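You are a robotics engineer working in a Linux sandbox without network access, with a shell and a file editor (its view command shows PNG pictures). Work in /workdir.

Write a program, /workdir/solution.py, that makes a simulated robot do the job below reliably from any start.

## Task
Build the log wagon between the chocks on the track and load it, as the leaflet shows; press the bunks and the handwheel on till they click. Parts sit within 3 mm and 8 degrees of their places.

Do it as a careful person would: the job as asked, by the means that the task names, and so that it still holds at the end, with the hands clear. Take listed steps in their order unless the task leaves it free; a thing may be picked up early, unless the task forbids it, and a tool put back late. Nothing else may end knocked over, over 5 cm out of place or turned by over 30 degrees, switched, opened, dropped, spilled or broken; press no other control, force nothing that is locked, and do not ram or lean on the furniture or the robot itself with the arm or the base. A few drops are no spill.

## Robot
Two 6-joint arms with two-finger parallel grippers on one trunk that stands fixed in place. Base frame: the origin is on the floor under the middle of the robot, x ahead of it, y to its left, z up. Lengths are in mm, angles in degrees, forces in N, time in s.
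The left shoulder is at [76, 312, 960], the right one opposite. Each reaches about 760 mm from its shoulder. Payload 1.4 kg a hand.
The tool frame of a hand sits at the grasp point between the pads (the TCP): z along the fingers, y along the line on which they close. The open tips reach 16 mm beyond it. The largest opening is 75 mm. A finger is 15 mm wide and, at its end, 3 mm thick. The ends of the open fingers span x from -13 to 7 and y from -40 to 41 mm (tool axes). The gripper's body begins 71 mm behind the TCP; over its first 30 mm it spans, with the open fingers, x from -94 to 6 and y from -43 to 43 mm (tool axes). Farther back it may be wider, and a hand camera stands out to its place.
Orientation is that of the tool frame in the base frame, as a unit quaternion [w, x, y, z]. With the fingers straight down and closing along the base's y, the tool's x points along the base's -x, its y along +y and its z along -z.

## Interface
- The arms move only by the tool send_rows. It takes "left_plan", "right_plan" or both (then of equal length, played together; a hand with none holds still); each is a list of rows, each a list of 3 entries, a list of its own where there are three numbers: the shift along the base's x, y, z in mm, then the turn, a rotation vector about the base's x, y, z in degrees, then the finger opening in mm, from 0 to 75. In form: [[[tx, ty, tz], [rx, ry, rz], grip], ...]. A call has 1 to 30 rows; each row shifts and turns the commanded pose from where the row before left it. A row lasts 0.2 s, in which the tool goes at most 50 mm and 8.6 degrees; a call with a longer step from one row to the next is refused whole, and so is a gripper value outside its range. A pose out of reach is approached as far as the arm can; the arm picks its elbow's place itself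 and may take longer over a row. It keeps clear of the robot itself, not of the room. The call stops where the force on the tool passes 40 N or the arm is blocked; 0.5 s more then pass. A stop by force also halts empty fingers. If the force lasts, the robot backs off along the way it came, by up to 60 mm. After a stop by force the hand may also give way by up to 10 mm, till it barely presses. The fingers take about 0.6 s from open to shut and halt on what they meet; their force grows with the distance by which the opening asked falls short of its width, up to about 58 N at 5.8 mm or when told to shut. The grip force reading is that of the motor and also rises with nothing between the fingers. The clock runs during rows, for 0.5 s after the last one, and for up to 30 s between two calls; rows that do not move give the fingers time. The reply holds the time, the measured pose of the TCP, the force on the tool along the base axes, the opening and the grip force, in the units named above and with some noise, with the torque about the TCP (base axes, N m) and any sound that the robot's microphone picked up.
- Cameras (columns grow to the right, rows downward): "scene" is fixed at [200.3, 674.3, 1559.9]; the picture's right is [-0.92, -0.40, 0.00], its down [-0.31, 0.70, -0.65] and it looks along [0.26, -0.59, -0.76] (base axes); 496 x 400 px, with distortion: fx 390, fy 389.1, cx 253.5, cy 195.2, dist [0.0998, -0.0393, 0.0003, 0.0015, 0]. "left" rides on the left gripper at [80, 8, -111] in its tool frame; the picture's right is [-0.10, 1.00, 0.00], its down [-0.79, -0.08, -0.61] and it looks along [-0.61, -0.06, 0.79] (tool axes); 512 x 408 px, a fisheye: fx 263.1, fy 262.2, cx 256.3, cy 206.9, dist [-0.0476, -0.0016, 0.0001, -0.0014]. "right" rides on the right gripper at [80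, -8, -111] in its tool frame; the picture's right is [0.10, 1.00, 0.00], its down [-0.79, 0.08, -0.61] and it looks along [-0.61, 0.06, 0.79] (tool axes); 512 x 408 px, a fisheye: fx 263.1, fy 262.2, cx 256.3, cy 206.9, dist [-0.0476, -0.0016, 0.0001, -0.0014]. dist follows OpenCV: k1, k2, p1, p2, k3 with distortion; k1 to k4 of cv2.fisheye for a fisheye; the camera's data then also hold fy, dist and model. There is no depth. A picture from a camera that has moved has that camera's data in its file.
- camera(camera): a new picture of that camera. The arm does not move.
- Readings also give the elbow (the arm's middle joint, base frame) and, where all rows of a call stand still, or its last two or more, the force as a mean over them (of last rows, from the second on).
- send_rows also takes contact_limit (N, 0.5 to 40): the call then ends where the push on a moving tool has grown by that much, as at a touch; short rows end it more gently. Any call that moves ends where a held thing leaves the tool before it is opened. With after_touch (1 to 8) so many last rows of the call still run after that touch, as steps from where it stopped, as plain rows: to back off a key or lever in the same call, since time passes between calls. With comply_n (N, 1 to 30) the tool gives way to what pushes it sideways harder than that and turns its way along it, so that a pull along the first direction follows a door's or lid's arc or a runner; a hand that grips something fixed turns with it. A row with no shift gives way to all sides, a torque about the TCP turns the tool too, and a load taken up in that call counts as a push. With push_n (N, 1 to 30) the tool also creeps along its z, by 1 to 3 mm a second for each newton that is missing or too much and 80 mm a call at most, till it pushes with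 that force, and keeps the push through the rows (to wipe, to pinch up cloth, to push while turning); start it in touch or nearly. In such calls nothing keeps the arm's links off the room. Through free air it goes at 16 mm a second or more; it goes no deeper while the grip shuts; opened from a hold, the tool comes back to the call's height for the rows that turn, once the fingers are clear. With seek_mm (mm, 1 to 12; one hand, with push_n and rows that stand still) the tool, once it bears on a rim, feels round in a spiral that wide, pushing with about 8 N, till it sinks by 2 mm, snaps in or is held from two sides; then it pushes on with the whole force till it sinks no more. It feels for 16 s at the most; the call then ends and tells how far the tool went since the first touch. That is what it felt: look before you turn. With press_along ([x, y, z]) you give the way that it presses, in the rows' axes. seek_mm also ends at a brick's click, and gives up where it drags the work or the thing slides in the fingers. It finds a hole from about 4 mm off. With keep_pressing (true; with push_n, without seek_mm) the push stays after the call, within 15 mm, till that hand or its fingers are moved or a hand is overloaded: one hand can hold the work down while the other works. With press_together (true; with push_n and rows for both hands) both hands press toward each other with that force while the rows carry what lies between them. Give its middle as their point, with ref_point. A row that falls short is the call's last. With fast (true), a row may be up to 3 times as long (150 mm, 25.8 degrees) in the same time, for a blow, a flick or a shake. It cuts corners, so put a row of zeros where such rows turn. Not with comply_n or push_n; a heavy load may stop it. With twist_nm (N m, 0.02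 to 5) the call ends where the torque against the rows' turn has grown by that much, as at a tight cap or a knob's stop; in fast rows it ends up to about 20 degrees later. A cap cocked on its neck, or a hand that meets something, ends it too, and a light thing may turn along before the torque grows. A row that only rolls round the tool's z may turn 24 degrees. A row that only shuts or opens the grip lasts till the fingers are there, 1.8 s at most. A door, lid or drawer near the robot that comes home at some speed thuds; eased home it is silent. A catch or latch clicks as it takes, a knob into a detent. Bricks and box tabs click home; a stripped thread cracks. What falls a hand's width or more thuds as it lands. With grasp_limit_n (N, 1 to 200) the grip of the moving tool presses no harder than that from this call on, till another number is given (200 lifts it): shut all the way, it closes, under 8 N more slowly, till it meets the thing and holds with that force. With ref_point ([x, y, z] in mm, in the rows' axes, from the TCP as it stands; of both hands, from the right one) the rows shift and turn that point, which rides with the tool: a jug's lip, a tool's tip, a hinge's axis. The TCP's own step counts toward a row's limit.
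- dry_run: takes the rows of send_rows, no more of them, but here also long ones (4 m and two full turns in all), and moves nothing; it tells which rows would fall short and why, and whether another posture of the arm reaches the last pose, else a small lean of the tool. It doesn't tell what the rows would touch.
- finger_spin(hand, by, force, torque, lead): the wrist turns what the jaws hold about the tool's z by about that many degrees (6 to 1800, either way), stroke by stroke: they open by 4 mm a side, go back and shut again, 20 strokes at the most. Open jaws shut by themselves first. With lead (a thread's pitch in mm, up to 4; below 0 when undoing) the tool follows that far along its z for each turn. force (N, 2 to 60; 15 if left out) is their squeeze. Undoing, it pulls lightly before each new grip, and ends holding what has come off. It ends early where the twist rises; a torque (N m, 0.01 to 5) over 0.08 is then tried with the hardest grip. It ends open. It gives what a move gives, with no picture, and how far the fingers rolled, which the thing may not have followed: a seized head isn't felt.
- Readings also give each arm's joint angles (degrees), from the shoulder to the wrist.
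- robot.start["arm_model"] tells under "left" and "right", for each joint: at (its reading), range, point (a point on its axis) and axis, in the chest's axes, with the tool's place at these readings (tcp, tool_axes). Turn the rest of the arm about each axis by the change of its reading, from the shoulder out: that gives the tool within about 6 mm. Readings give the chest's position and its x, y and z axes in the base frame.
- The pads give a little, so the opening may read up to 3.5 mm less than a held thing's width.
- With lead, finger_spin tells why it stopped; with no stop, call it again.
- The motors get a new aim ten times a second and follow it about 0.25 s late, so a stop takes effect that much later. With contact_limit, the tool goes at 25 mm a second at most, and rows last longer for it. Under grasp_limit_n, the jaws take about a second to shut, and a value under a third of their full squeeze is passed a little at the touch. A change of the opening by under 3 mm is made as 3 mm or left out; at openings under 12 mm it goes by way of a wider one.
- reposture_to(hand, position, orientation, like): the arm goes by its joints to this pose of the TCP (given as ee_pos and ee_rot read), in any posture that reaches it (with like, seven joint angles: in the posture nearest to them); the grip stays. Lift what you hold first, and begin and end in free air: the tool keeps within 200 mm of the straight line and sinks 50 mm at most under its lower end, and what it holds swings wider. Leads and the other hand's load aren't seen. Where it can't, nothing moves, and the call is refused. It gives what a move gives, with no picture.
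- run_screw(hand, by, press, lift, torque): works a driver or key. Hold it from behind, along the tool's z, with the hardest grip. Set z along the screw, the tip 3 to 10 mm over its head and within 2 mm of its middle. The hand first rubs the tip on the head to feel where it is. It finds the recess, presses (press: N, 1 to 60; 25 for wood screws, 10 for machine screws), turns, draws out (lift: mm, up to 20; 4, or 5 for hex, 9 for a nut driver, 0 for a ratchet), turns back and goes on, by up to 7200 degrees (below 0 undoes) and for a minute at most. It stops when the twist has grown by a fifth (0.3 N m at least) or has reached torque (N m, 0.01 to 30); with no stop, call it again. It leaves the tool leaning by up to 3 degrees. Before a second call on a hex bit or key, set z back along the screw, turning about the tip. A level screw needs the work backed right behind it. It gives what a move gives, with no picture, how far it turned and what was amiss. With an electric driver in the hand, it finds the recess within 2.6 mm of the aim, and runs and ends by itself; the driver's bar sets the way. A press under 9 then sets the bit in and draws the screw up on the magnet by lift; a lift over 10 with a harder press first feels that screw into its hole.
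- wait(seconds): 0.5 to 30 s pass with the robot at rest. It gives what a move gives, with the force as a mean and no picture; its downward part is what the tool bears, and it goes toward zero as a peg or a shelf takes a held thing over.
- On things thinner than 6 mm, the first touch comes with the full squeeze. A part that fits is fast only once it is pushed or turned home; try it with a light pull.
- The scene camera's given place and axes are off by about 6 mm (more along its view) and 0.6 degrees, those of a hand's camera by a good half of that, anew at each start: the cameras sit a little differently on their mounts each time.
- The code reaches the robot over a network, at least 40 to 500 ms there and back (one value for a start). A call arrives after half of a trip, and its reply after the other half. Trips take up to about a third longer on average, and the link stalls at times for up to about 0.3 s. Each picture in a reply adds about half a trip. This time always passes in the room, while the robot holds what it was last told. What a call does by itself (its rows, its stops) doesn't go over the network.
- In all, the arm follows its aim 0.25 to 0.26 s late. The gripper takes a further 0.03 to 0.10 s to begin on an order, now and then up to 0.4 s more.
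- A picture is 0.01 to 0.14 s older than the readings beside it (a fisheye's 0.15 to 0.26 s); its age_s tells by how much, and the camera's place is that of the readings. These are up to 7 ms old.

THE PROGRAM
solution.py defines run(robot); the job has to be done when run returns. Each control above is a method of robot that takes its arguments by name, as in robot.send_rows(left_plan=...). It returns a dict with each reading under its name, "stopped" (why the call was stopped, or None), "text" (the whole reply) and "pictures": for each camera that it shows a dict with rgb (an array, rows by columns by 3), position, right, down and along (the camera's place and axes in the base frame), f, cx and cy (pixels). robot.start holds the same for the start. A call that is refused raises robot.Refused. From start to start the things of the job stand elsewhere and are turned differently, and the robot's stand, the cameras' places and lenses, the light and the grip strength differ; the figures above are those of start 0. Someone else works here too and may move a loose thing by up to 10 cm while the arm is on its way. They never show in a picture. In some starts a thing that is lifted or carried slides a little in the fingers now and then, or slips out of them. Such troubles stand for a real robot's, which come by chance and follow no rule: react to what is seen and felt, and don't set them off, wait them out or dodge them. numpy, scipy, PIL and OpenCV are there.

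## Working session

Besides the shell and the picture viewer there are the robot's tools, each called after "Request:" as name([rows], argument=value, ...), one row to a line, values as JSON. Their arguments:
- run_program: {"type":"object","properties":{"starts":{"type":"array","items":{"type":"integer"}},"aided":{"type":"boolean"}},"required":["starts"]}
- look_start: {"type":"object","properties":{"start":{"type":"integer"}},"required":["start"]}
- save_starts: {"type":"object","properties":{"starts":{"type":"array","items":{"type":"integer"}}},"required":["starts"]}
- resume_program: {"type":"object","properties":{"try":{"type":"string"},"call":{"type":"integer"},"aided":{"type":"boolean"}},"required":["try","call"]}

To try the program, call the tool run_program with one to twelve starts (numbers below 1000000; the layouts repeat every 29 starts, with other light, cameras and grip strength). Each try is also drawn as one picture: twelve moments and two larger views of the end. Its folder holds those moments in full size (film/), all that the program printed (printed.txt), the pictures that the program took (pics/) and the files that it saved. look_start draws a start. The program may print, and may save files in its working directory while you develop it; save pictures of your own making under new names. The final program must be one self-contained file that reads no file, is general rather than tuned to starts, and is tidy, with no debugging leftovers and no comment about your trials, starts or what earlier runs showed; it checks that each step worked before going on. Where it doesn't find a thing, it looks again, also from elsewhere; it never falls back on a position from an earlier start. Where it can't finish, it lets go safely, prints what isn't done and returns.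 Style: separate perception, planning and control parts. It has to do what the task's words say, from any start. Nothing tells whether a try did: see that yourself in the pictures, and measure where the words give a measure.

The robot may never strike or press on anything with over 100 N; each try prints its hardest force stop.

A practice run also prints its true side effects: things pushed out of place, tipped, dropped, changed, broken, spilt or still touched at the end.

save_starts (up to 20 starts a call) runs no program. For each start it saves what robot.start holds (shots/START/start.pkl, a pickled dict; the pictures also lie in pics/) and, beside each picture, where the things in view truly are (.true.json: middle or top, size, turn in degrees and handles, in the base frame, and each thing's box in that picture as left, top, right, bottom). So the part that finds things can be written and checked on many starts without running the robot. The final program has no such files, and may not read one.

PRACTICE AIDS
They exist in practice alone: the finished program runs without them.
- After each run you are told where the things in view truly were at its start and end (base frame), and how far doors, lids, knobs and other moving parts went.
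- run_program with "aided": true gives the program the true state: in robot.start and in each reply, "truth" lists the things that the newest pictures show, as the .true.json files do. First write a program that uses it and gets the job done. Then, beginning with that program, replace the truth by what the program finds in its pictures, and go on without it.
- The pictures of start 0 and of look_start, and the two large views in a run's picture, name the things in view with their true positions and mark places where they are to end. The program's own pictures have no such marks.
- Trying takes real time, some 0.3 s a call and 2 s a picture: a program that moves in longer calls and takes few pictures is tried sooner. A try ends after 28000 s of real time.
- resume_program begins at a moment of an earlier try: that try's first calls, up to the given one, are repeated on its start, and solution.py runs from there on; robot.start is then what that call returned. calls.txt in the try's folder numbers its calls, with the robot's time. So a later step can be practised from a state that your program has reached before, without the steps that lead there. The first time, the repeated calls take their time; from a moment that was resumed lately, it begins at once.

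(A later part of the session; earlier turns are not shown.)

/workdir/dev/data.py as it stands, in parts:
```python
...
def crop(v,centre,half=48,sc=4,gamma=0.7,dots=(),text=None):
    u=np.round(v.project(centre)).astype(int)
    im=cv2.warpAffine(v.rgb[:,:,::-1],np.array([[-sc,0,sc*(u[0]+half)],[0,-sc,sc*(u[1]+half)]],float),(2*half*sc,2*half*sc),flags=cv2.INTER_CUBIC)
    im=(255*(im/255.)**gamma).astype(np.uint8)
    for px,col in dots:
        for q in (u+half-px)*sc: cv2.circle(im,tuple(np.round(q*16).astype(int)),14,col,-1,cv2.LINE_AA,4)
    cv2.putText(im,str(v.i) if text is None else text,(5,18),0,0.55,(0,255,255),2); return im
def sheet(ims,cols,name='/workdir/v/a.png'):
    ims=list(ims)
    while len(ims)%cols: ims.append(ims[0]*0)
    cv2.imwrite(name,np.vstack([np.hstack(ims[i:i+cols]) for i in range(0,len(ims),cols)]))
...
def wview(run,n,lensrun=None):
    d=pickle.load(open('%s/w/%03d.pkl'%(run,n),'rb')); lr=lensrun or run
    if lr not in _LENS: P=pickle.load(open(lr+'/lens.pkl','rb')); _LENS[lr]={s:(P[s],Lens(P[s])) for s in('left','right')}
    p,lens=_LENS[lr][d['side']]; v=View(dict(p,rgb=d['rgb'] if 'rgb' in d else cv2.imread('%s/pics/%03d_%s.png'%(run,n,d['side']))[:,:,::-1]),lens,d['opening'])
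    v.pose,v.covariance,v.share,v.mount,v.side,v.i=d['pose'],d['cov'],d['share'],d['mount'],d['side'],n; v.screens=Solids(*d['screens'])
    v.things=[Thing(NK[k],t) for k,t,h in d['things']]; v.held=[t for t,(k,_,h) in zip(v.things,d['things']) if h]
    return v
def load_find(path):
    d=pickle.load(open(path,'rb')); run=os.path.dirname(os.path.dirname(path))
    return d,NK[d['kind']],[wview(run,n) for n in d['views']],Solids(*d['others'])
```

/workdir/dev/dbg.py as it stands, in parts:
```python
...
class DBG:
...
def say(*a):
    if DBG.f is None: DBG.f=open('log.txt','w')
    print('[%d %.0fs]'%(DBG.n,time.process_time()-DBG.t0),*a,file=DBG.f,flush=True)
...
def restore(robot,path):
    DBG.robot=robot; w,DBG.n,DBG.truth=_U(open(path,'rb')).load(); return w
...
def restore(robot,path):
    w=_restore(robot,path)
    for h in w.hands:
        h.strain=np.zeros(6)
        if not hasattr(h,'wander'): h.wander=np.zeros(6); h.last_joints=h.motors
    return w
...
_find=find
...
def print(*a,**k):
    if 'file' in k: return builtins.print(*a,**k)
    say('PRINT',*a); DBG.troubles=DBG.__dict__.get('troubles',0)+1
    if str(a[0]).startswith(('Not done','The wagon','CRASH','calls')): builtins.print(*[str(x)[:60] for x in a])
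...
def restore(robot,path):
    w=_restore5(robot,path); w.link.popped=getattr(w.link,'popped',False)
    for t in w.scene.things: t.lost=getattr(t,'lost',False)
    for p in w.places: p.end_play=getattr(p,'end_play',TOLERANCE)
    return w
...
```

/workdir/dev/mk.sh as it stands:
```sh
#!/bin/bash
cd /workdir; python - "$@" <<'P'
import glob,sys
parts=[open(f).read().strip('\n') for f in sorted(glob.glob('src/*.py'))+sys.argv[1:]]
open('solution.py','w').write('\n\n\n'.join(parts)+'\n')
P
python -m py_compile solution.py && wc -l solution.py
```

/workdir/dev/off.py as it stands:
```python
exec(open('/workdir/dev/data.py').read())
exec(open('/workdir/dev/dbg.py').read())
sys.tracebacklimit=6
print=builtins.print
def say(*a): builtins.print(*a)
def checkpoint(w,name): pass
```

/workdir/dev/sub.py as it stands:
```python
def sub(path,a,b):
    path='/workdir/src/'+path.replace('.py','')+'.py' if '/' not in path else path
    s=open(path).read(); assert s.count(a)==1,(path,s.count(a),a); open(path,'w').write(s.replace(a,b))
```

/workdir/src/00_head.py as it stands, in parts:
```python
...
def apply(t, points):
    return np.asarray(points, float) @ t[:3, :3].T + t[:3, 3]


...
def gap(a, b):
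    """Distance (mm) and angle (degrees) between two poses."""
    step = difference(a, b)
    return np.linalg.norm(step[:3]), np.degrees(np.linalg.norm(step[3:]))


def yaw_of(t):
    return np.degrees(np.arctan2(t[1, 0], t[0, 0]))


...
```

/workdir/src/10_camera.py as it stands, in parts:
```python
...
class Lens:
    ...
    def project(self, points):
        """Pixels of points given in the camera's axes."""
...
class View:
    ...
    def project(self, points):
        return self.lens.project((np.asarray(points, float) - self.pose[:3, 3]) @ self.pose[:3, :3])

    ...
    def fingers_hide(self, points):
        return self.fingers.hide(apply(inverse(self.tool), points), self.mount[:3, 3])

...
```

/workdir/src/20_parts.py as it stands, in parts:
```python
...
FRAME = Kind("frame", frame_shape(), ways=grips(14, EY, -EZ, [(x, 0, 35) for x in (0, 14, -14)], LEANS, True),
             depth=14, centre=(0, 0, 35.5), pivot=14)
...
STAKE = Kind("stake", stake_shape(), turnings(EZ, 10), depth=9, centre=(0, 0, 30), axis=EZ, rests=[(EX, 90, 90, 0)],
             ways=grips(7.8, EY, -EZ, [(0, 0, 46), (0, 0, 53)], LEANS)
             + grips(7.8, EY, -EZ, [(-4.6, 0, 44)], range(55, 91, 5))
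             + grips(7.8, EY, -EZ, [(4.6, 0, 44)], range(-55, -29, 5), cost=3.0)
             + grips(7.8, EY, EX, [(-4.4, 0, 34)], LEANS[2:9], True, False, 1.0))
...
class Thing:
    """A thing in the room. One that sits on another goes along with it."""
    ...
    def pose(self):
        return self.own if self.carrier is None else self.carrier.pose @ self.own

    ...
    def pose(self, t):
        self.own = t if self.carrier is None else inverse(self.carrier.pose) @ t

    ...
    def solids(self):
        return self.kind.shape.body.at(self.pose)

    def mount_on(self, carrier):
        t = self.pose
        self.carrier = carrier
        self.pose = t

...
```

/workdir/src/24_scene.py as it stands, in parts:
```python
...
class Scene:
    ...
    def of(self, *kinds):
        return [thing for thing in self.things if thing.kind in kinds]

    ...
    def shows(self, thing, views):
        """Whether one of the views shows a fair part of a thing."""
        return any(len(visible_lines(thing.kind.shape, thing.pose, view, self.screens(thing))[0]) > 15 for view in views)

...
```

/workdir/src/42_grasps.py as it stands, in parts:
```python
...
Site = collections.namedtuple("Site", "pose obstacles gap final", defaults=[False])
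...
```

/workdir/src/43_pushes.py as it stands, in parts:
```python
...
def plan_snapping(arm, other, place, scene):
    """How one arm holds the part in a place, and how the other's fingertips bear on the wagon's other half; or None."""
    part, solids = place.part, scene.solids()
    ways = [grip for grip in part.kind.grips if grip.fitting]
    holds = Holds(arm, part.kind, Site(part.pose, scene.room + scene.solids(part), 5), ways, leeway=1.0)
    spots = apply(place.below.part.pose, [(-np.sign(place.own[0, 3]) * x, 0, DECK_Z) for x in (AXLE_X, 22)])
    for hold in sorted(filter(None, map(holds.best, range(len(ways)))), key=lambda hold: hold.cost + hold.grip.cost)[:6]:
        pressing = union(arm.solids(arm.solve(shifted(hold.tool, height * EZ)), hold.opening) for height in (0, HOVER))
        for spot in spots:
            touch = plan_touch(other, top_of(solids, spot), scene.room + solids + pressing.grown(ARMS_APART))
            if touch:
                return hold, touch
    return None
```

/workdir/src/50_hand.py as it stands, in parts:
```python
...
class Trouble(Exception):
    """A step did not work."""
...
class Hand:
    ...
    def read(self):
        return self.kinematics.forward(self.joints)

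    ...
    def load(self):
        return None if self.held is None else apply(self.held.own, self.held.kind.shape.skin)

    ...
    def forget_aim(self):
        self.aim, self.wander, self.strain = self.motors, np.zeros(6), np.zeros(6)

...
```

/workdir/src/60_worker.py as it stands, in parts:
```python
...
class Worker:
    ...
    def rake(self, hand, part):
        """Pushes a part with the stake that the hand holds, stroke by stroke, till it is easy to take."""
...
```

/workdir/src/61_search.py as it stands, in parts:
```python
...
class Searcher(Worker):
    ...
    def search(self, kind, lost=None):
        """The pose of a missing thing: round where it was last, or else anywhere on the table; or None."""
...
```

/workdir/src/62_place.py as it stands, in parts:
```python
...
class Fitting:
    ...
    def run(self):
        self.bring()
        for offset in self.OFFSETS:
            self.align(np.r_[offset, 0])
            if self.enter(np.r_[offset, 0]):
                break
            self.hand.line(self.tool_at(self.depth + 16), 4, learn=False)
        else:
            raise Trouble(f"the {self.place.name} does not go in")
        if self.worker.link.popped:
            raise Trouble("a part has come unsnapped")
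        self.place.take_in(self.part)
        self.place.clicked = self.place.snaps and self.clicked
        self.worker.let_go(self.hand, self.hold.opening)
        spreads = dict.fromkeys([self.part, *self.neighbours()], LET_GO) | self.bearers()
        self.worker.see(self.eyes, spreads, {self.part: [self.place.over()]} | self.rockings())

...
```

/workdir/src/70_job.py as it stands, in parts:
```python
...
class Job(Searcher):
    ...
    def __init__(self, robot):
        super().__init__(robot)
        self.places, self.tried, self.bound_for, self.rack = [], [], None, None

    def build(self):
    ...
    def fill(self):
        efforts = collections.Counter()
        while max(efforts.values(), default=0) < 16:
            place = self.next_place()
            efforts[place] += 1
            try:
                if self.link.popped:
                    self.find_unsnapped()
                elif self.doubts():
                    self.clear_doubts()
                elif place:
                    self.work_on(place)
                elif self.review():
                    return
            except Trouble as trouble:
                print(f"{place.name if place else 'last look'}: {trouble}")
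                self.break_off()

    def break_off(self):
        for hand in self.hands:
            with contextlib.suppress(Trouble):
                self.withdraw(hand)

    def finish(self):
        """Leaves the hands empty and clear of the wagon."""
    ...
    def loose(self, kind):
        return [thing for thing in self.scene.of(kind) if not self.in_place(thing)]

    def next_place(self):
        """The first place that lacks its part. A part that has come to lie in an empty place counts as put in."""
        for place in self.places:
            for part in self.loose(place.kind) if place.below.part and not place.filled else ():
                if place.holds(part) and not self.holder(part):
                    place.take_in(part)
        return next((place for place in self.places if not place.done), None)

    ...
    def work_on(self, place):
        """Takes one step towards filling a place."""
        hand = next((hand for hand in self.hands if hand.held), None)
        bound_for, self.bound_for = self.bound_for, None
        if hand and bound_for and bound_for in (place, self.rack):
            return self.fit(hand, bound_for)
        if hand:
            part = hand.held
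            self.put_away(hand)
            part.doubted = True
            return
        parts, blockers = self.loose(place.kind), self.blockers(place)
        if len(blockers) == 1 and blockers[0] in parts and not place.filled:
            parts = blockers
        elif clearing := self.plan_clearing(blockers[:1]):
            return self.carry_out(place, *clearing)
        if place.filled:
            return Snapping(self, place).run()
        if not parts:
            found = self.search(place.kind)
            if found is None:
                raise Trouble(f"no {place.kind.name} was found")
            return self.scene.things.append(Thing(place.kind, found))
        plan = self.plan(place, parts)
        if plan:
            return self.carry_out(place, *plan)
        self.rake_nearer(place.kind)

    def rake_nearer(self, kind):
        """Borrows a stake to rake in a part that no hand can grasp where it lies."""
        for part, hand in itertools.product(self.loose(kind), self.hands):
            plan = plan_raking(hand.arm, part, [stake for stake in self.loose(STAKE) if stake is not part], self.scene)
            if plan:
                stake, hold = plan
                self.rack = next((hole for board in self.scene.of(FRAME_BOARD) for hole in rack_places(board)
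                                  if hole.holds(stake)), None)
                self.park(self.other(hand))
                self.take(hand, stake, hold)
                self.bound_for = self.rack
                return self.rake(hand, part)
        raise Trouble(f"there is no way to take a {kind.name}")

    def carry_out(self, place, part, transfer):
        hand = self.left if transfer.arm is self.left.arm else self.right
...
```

```bash
cd /workdir && cat > /tmp/e4.py <<'EOF'
exec(open('/workdir/dev/sub.py').read())
sub('62_place','''        if self.worker.link.popped:
''','''        if self.worker.link.popped and not self.clicked:
''')
sub('43_pushes','''Site(part.pose, scene.room + scene.solids(part), 5)''','''Site(part.pose, scene.room + solids, 5)''')
EOF
python3 /tmp/e4.py; cat > /tmp/main.py <<'EOF'
def run(robot):
    DBG.robot=robot; w=restore(robot,'../059_start53/cp_0982.pkl'); w.link.reading=robot.start; DBG.n=1022
    d=pickle.load(open('../059_start53/w/1022.pkl','rb'))
    for h in w.hands: h.forget_aim(); h.last_joints=h.motors
    for t,(k,p,_) in zip(w.scene.things,d['things']): t.pose=p
    st=min(w.scene.of(STAKE),key=lambda t:np.linalg.norm(t.centre-[638,99,854]))
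    st.mount_on(w.left); w.left.held=st; w.left.asked_opening=0.; w.link.popped=True; w.bound_for=w.next_place()
    try: w.break_off(); w.fill(); w.finish(); print('The wagon' if all(p.done for p in w.places) else 'Not done')
    except Exception: say(traceback.format_exc()); print('CRASH',traceback.format_exc()[-300:])
EOF
dev/mk.sh dev/dbg.py /tmp/main.py
```

```text
3244 solution.py
```

Request:
resume_program(try="059_start53", call=1022)

```text
start 53: the program ran to its end; ended at 2452 s after 556 calls; force stops 0; side effects: none; picture: runs/064_start53/film.png
truly, at the start (base frame, mm): wheelset middle [417.0, -25.0, 764.0], turned -129.0 degrees; wheelset middle [447.0, -132.0, 768.0], turned -86.0 degrees; wagon frame middle [526.0, 453.0, 785.0], turned 0.0 degrees; knuckle coupler middle [557.0, 365.0, 756.0], turned -90.0 degrees; knuckle coupler middle [776.0, 391.0, 748.0], turned -51.0 degrees; stake middle [403.0, 366.0, 783.0], turned -90.0 degrees; stake middle [440.0, 365.0, 783.0], turned -90.0 degrees; stake middle [477.0, 365.0, 783.0], turned -90.0 degrees; stake middle [514.0, 365.0, 783.0], turned -90.0 degrees; log middle [644.0, -132.0, 765.0], turned -86.0 degrees; log middle [588.0, -136.0, 765.0], turned -86.0 degrees; log middle [532.0, -140.0, 765.0], turned -86.0 degrees; log bunk middle [451.0, -186.0, 757.0], turned -86.0 degrees; log bunk middle [454.0, -234.0, 757.0], turned -86.0 degrees; brake handwheel middle [702.0, 370.0, 748.0], turned -144.0 degrees; wheel and log board middle [530.0, -140.0, 748.0], turned -86.0 degrees
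truly, at the end (base frame, mm): wheelset middle [586.0, 202.0, 784.0], turned -90.0 degrees; wheelset middle [585.0, 98.0, 784.0], turned -90.0 degrees; wagon frame middle [585.0, 149.0, 810.0], turned -90.0 degrees; knuckle coupler middle [585.0, 275.0, 803.0], turned 90.0 degrees; knuckle coupler middle [585.0, 24.0, 803.0], turned -90.0 degrees; stake middle [717.0, 110.0, 746.0], turned -179.0 degrees; stake middle [620.0, 202.0, 850.0], turned 165.0 degrees; stake middle [550.0, 201.0, 850.0], turned -165.0 degrees; stake middle [550.0, 97.0, 850.0], turned -120.0 degrees; log middle [585.0, 150.0, 870.0], turned 90.0 degrees; log middle [600.0, 150.0, 845.0], turned 90.0 degrees; log middle [569.0, 149.0, 845.0], turned -90.0 degrees; log bunk middle [585.0, 97.0, 823.0], turned -90.0 degrees; log bunk middle [585.0, 201.0, 823.0], turned 90.0 degrees; brake handwheel middle [559.0, 51.0, 845.0], turned -140.0 degrees; chocked track middle [585.0, 150.0, 758.0], turned -90.0 degrees
CRASH 2873, in fill
    self.work_on(place)
    ~~~~~~~~~~~~^^^^^^
```

```bash
cd /workdir && grep -E "RESULT|SNAPPED|PRINT|PLAN|heard|search|withdraw|put_away" runs/064_start53/log.txt | cut -c1-220 | head -50
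```

```text
[1023 1s]    withdraw None
[1023 1s]    withdraw None
[1043 6s]    find_unsnapped UNSNAPPED [('left bunk', True, [0.4, -0.1, 0.4]), ('right bunk', False, [0.5, 0.6, 1.8]), ('handwheel', True, [1.0, 0.6, -0.7])]
[1057 8s]    put_away None
[1063 11s]    search [435.67 138.11 745.41]
[1063 12s] PLAN snapping ('cost 0.3 1.4', [0.82, -0.01, -0.57], [0.38, -0.32, -0.87], [605.0, 203.0, 830.0]) 0.4s
[1078 13s] PRINT right bunk: the bunk is not where it was
[1079 13s]    withdraw None
[1080 13s]    withdraw None
[1087 15s]    search [605.35  98.83 816.94]
[1087 16s] PLAN snapping ('cost 0.3 1.4', [0.82, -0.0, -0.57], [0.38, -0.32, -0.87], [606.0, 203.0, 828.0]) 0.5s
[1126 19s] PRINT right bunk: the right bunk did not click
[1126 19s]    withdraw None
[1127 19s]    withdraw None
[1127 20s] PLAN snapping ('cost 0.2 1.4', [0.82, 0.0, -0.57], [0.38, -0.32, -0.87], [605.0, 202.0, 829.0]) 0.5s
[1155 22s]    >> send_rows {} None right joints allow a turn about the tool's z of: [80.0, -150.0] / heard: snap / stops so far: 1
[1162 23s]    run SNAPPED right bunk [-0.1  -0.28  0.44] 0.3
[1162 24s] PLAN near stake of the right bunk [531.98 365.39 782.66] left cost 0.5 take [ 0.47 -0.18 -0.86] 24 put [ 0.49 -0.08 -0.87] 16 stage None 0.8s
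[1207 34s]    run RESULT near stake of the right bunk [ 0.29  0.37 -0.77] 0.2
[1207 42s] PLAN near stake of the left bunk [461.52 153.34 745.31] left cost 6.0 take [-0.02  0.02 -1.  ] 24 put [ 0. -0. -1.] 20 stage [388.07   4.74 745.7 ] 8.4s
[1233 63s] PLAN near stake of the left bunk [403.46  30.3  745.14] left cost 5.9 take [-0.01 -0.02 -1.  ] 24 put [ 0. -0. -1.] 20 stage [388.07   4.74 745.7 ] 16.9s
[1261 67s] PLAN near stake of the left bunk [403.41  30.37 746.04] left cost 3.7 take [-0.28 -0.49 -0.83] 24 put [ 0.41 -0.7  -0.59] 16 stage None 1.8s
[1312 78s]    run RESULT near stake of the left bunk [ 0.13 -0.12  0.07] 0.4
[1312 82s] PLAN far log [ 605.83 -134.94  764.9 ] right cost 1.4 take [ 0.25  0.21 -0.95] 46 put [ 0.15 -0.09 -0.98] 42 stage [403.07  50.72 756.33] 4.0s
[1339 86s] PLAN far log [403.76  52.52 756.33] left cost 0.9 take [ 0.3  -0.17 -0.94] 46 put [ 0.31 -0.35 -0.88] 38 stage None 0.5s
[1419 103s]    run RESULT far log [-0.58  0.25 -0.44] 0.4
[1419 110s] PLAN near log [ 549.89 -139.32  765.15] right cost 5.4 take [-0.08  0.49 -0.87] 46 put [ 0.56  0.5  -0.66] 38 stage None 6.6s
[1481 127s]    run RESULT near log [-0.15  0.86  0.36] 0.4
[1481 147s] PLAN top log [ 661.93 -131.42  764.96] right cost 5.4 take [ 0.47  0.03 -0.88] 46 put [ 0.  0. -1.] 42 stage [403.07  50.72 756.33] 20.1s
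[1515 152s] PLAN top log [403.6   51.83 756.35] left cost 2.1 take [-0.  0. -1.] 46 put [ 0.34 -0.   -0.94] 38 stage None 0.9s
[1559 163s]    run RESULT top log [-0.65  1.83  0.07] 0.9
[1571 171s] PRINT last look: the stake is not where it was
[1571 171s]    withdraw None
[1571 171s]    withdraw None
[1578 177s]    search [608.07  87.13 774.22]
[1578 181s] PLAN far stake of the right bunk NONE 3.9s
[1578 181s] PRINT far stake of the right bunk: there is no way to take a stake
[1578 181s]    withdraw None
[1578 181s]    withdraw None
[1578 184s] PLAN far stake of the right bunk NONE 3.8s
[1578 184s] PRINT far stake of the right bunk: there is no way to take a stake
[1578 184s]    withdraw None
[1578 184s]    withdraw None
[1578 188s] PLAN far stake of the right bunk NONE 3.9s
[1578 188s] PRINT far stake of the right bunk: there is no way to take a stake
[1578 188s]    withdraw None
[1578 188s]    withdraw None
[1578 192s] PLAN far stake of the right bunk NONE 3.9s
[1578 192s] PRINT far stake of the right bunk: there is no way to take a stake
[1578 192s]    withdraw None
```

```bash
cd /workdir && cp runs/059_start53/lens.pkl runs/064_start53/ && cat > /tmp/s1.py <<'EOF'
import sys; a=sys.argv[1:]; sys.argv=['x']
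exec(open('/workdir/dev/off.py').read())
run=a[0]; p=np.array(eval(a[1]),float); lo,hi=int(a[2]),int(a[3]); ims=[]
ns=sorted(int(os.path.basename(f)[:-4]) for f in glob.glob('runs/'+run+'/w/*.pkl'))
for n in ns:
    if lo<=n<=hi:
        v=wview('runs/'+run,n)
        if v.shows(v.project(p[None]))[0] and not v.fingers_hide(p[None])[0] and np.linalg.norm(v.pose[:3,3]-p)<330: ims.append(crop(v,p,int(a[4]) if len(a)>4 else 56,2,0.7,[(v.project(p[None]),(0,0,255))]))
step=max(1,-(-len(ims)//28)); sheet(ims[::step],7)
EOF
rm -f v/a.png; python3 /tmp/s1.py 064_start53 "(639,99,850)" 1195 1578 2>&1 | tail -3
```

```text
(no output)
```

View /workdir/v/a.png

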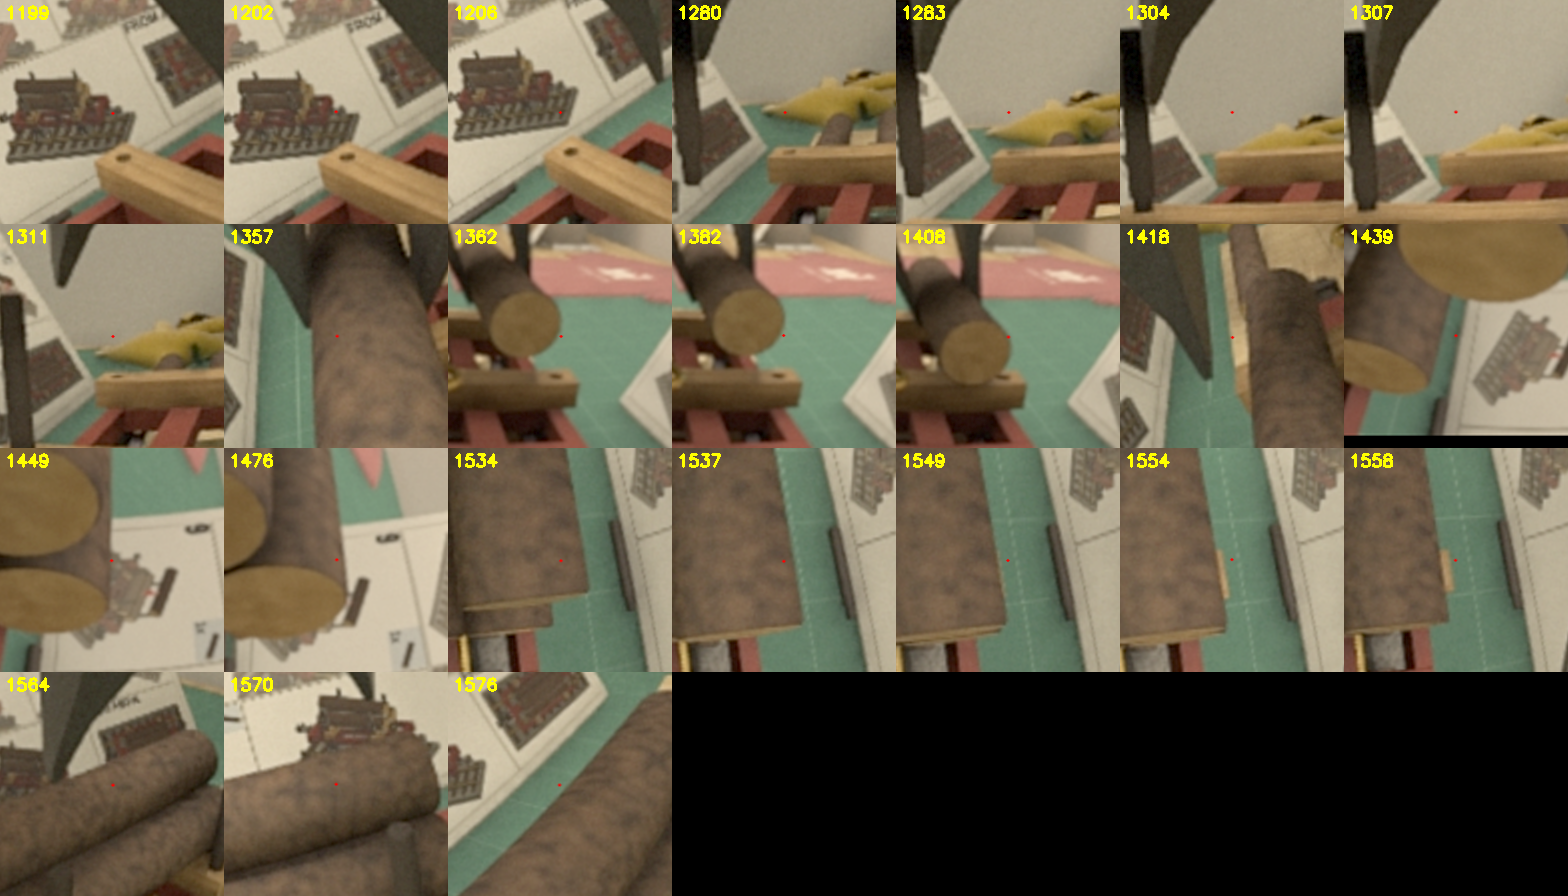

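```bash
cd /workdir && cat > /tmp/e5.py <<'EOF'
exec(open('/workdir/dev/sub.py').read())
sub('70_job','''        if not parts:
            found = self.search(place.kind)
            if found is None:
                raise Trouble(f"no {place.kind.name} was found")
            return self.scene.things.append(Thing(place.kind, found))
        plan = self.plan(place, parts)
        if plan:
            return self.carry_out(place, *plan)
        self.rake_nearer(place.kind)

    def rake_nearer(self, kind):
        """Borrows a stake to rake in a part that no hand can grasp where it lies."""
        for part, hand in itertools.product(self.loose(kind), self.hands):
''','''        if plan := parts and self.plan(place, parts):
            return self.carry_out(place, *plan)
        if not self.rake_nearer(parts):
            self.find_another(place)

    def find_another(self, place):
        found = self.search(place.kind)
        if found is None:
            self.efforts[place] += 5
            raise Trouble(f"no {place.kind.name} was found that a hand can take")
        self.scene.things.append(Thing(place.kind, found))

    def rake_nearer(self, parts):
        """Borrows a stake to rake in a part that no hand can grasp where it lies; tells whether it could."""
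        for part, hand in itertools.product(parts, self.hands):
''')
sub('70_job','''                return self.rake(hand, part)
        raise Trouble(f"there is no way to take a {kind.name}")
''','''                self.rake(hand, part)
                return True
        return False
''')
sub('70_job','''        efforts = collections.Counter()
        while max(efforts.values(), default=0) < 16:
            place = self.next_place()
            efforts[place] += 1
''','''        while max(self.efforts.values(), default=0) < 16:
            place = self.next_place()
            self.efforts[place] += 1
''')
sub('70_job','''        self.places, self.tried, self.bound_for, self.rack = [], [], None, None
''','''        self.places, self.efforts, self.tried = [], collections.Counter(), []
        self.bound_for = self.rack = None
''')
s=open('/workdir/dev/dbg.py').read()
s=s.replace("w.link.popped=getattr(w.link,'popped',False)","w.link.popped=getattr(w.link,'popped',False); w.efforts=collections.Counter()")
open('/workdir/dev/dbg.py','w').write(s)
EOF
python3 /tmp/e5.py; dev/mk.sh dev/dbg.py; cat > /tmp/t9.py <<'EOF'
import sys; runs=sys.argv[1:]; sys.argv=['x']
exec(open('/workdir/dev/off.py').read())
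def say(*a): pass
for r in runs:
    for f in sorted(glob.glob(r+'/f/0[0-9][0-9]_frame.pkl')+glob.glob(r+'/f/0[0-9][0-9]_log.pkl')):
        d,kind,views,others=load_find(f); t0=time.process_time()
        found,doubt=_find(kind,views,d['low'],d['high'],d['count'],others,d['hints'])
        a=[apply(t,kind.centre) for t in found]; b=[apply(t,kind.centre) for t in d['found']]
        same=len(a)==len(b) and all(min(np.linalg.norm(x-y) for y in b)<2.5 for x in a)
        if kind is FRAME and a and b: same&=gap(found[0],d['found'][0])[1]<10
        builtins.print(f[5:],'same' if same else ('DIFF',a,b,[round(yaw_of(t)) for t in found+d['found']]),len(doubt),'%.0fs'%(time.process_time()-t0),flush=True)
EOF
(python3 /tmp/t9.py runs/059_start{29,32,36,37,38,39} runs/040_start5 > /tmp/o1 2>&1 & python3 /tmp/t9.py runs/059_start{40,41,43,44,53,55} > /tmp/o2 2>&1; wait); cat /tmp/o1 /tmp/o2 | cut -c1-250 | tail -40
```

```text
3236 solution.py
059_start29/f/039_frame.pkl same 1 5s
059_start29/f/056_log.pkl ('DIFF', [array([ 550.08, -183.36,  765.14]), array([ 605.94, -182.51,  765.12]), array([ 661.92, -181.86,  765.3 ])], [array([ 549.88, -183.31,  765.39]), array([ 661.45, -181.85,  765.61])], [91, 91, 91, 91, 90]) 1 4s
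059_start29/f/064_log.pkl same 0 4s
059_start32/f/039_frame.pkl ('DIFF', [array([540.37, 361.65, 785.02])], [array([540.38, 361.64, 785.02])], [-2, 178]) 1 8s
059_start32/f/056_log.pkl same 1 5s
059_start36/f/038_frame.pkl same 1 5s
059_start36/f/055_log.pkl same 1 4s
059_start37/f/039_frame.pkl same 1 5s
059_start37/f/056_log.pkl same 1 5s
059_start38/f/039_frame.pkl same 1 5s
059_start38/f/056_log.pkl same 1 4s
059_start39/f/039_frame.pkl same 1 7s
059_start39/f/056_log.pkl ('DIFF', [array([ 535.52, -186.32,  765.56]), array([ 647.19, -193.85,  765.42]), array([ 590.85, -189.42,  765.95])], [array([ 646.75, -193.73,  765.62]), array([ 535.57, -186.07,  765.39])], [86, 86, 87, 85, 86]) 1 4s
059_start39/f/064_log.pkl same 0 4s
040_start5/f/039_frame.pkl ('DIFF', [array([520.76, 408.21, 785.09])], [array([520.75, 408.21, 785.1 ])], [8, -172]) 1 4s
040_start5/f/056_log.pkl same 1 3s
059_start40/f/039_frame.pkl same 1 5s
059_start40/f/056_log.pkl ('DIFF', [array([ 660.55, -233.46,  766.01]), array([ 548.99, -239.23,  765.69]), array([ 604.99, -235.75,  765.86])], [array([ 660.68, -233.51,  765.69]), array([ 549.39, -239.28,  764.9 ])], [93, 93, 93, 93, 93]) 1 4s
059_start40/f/064_log.pkl same 0 5s
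059_start41/f/039_frame.pkl same 1 6s
059_start41/f/056_log.pkl same 0 4s
059_start43/f/038_frame.pkl same 1 6s
059_start43/f/055_log.pkl same 1 6s
059_start44/f/038_frame.pkl same 1 5s
059_start44/f/055_log.pkl same 0 5s
059_start53/f/038_frame.pkl same 1 5s
059_start53/f/055_log.pkl same 1 4s
059_start55/f/040_frame.pkl same 1 5s
059_start55/f/057_log.pkl same 0 5s
```

```bash
cd /workdir && for d in runs/0[0-5][0-8]_*; do case $d in runs/040*) ;; *) rm -rf $d/w $d/o;; esac; done; df -h . | tail -1
```

```text
/dev/vda        252G   19G   64G  23% /
```

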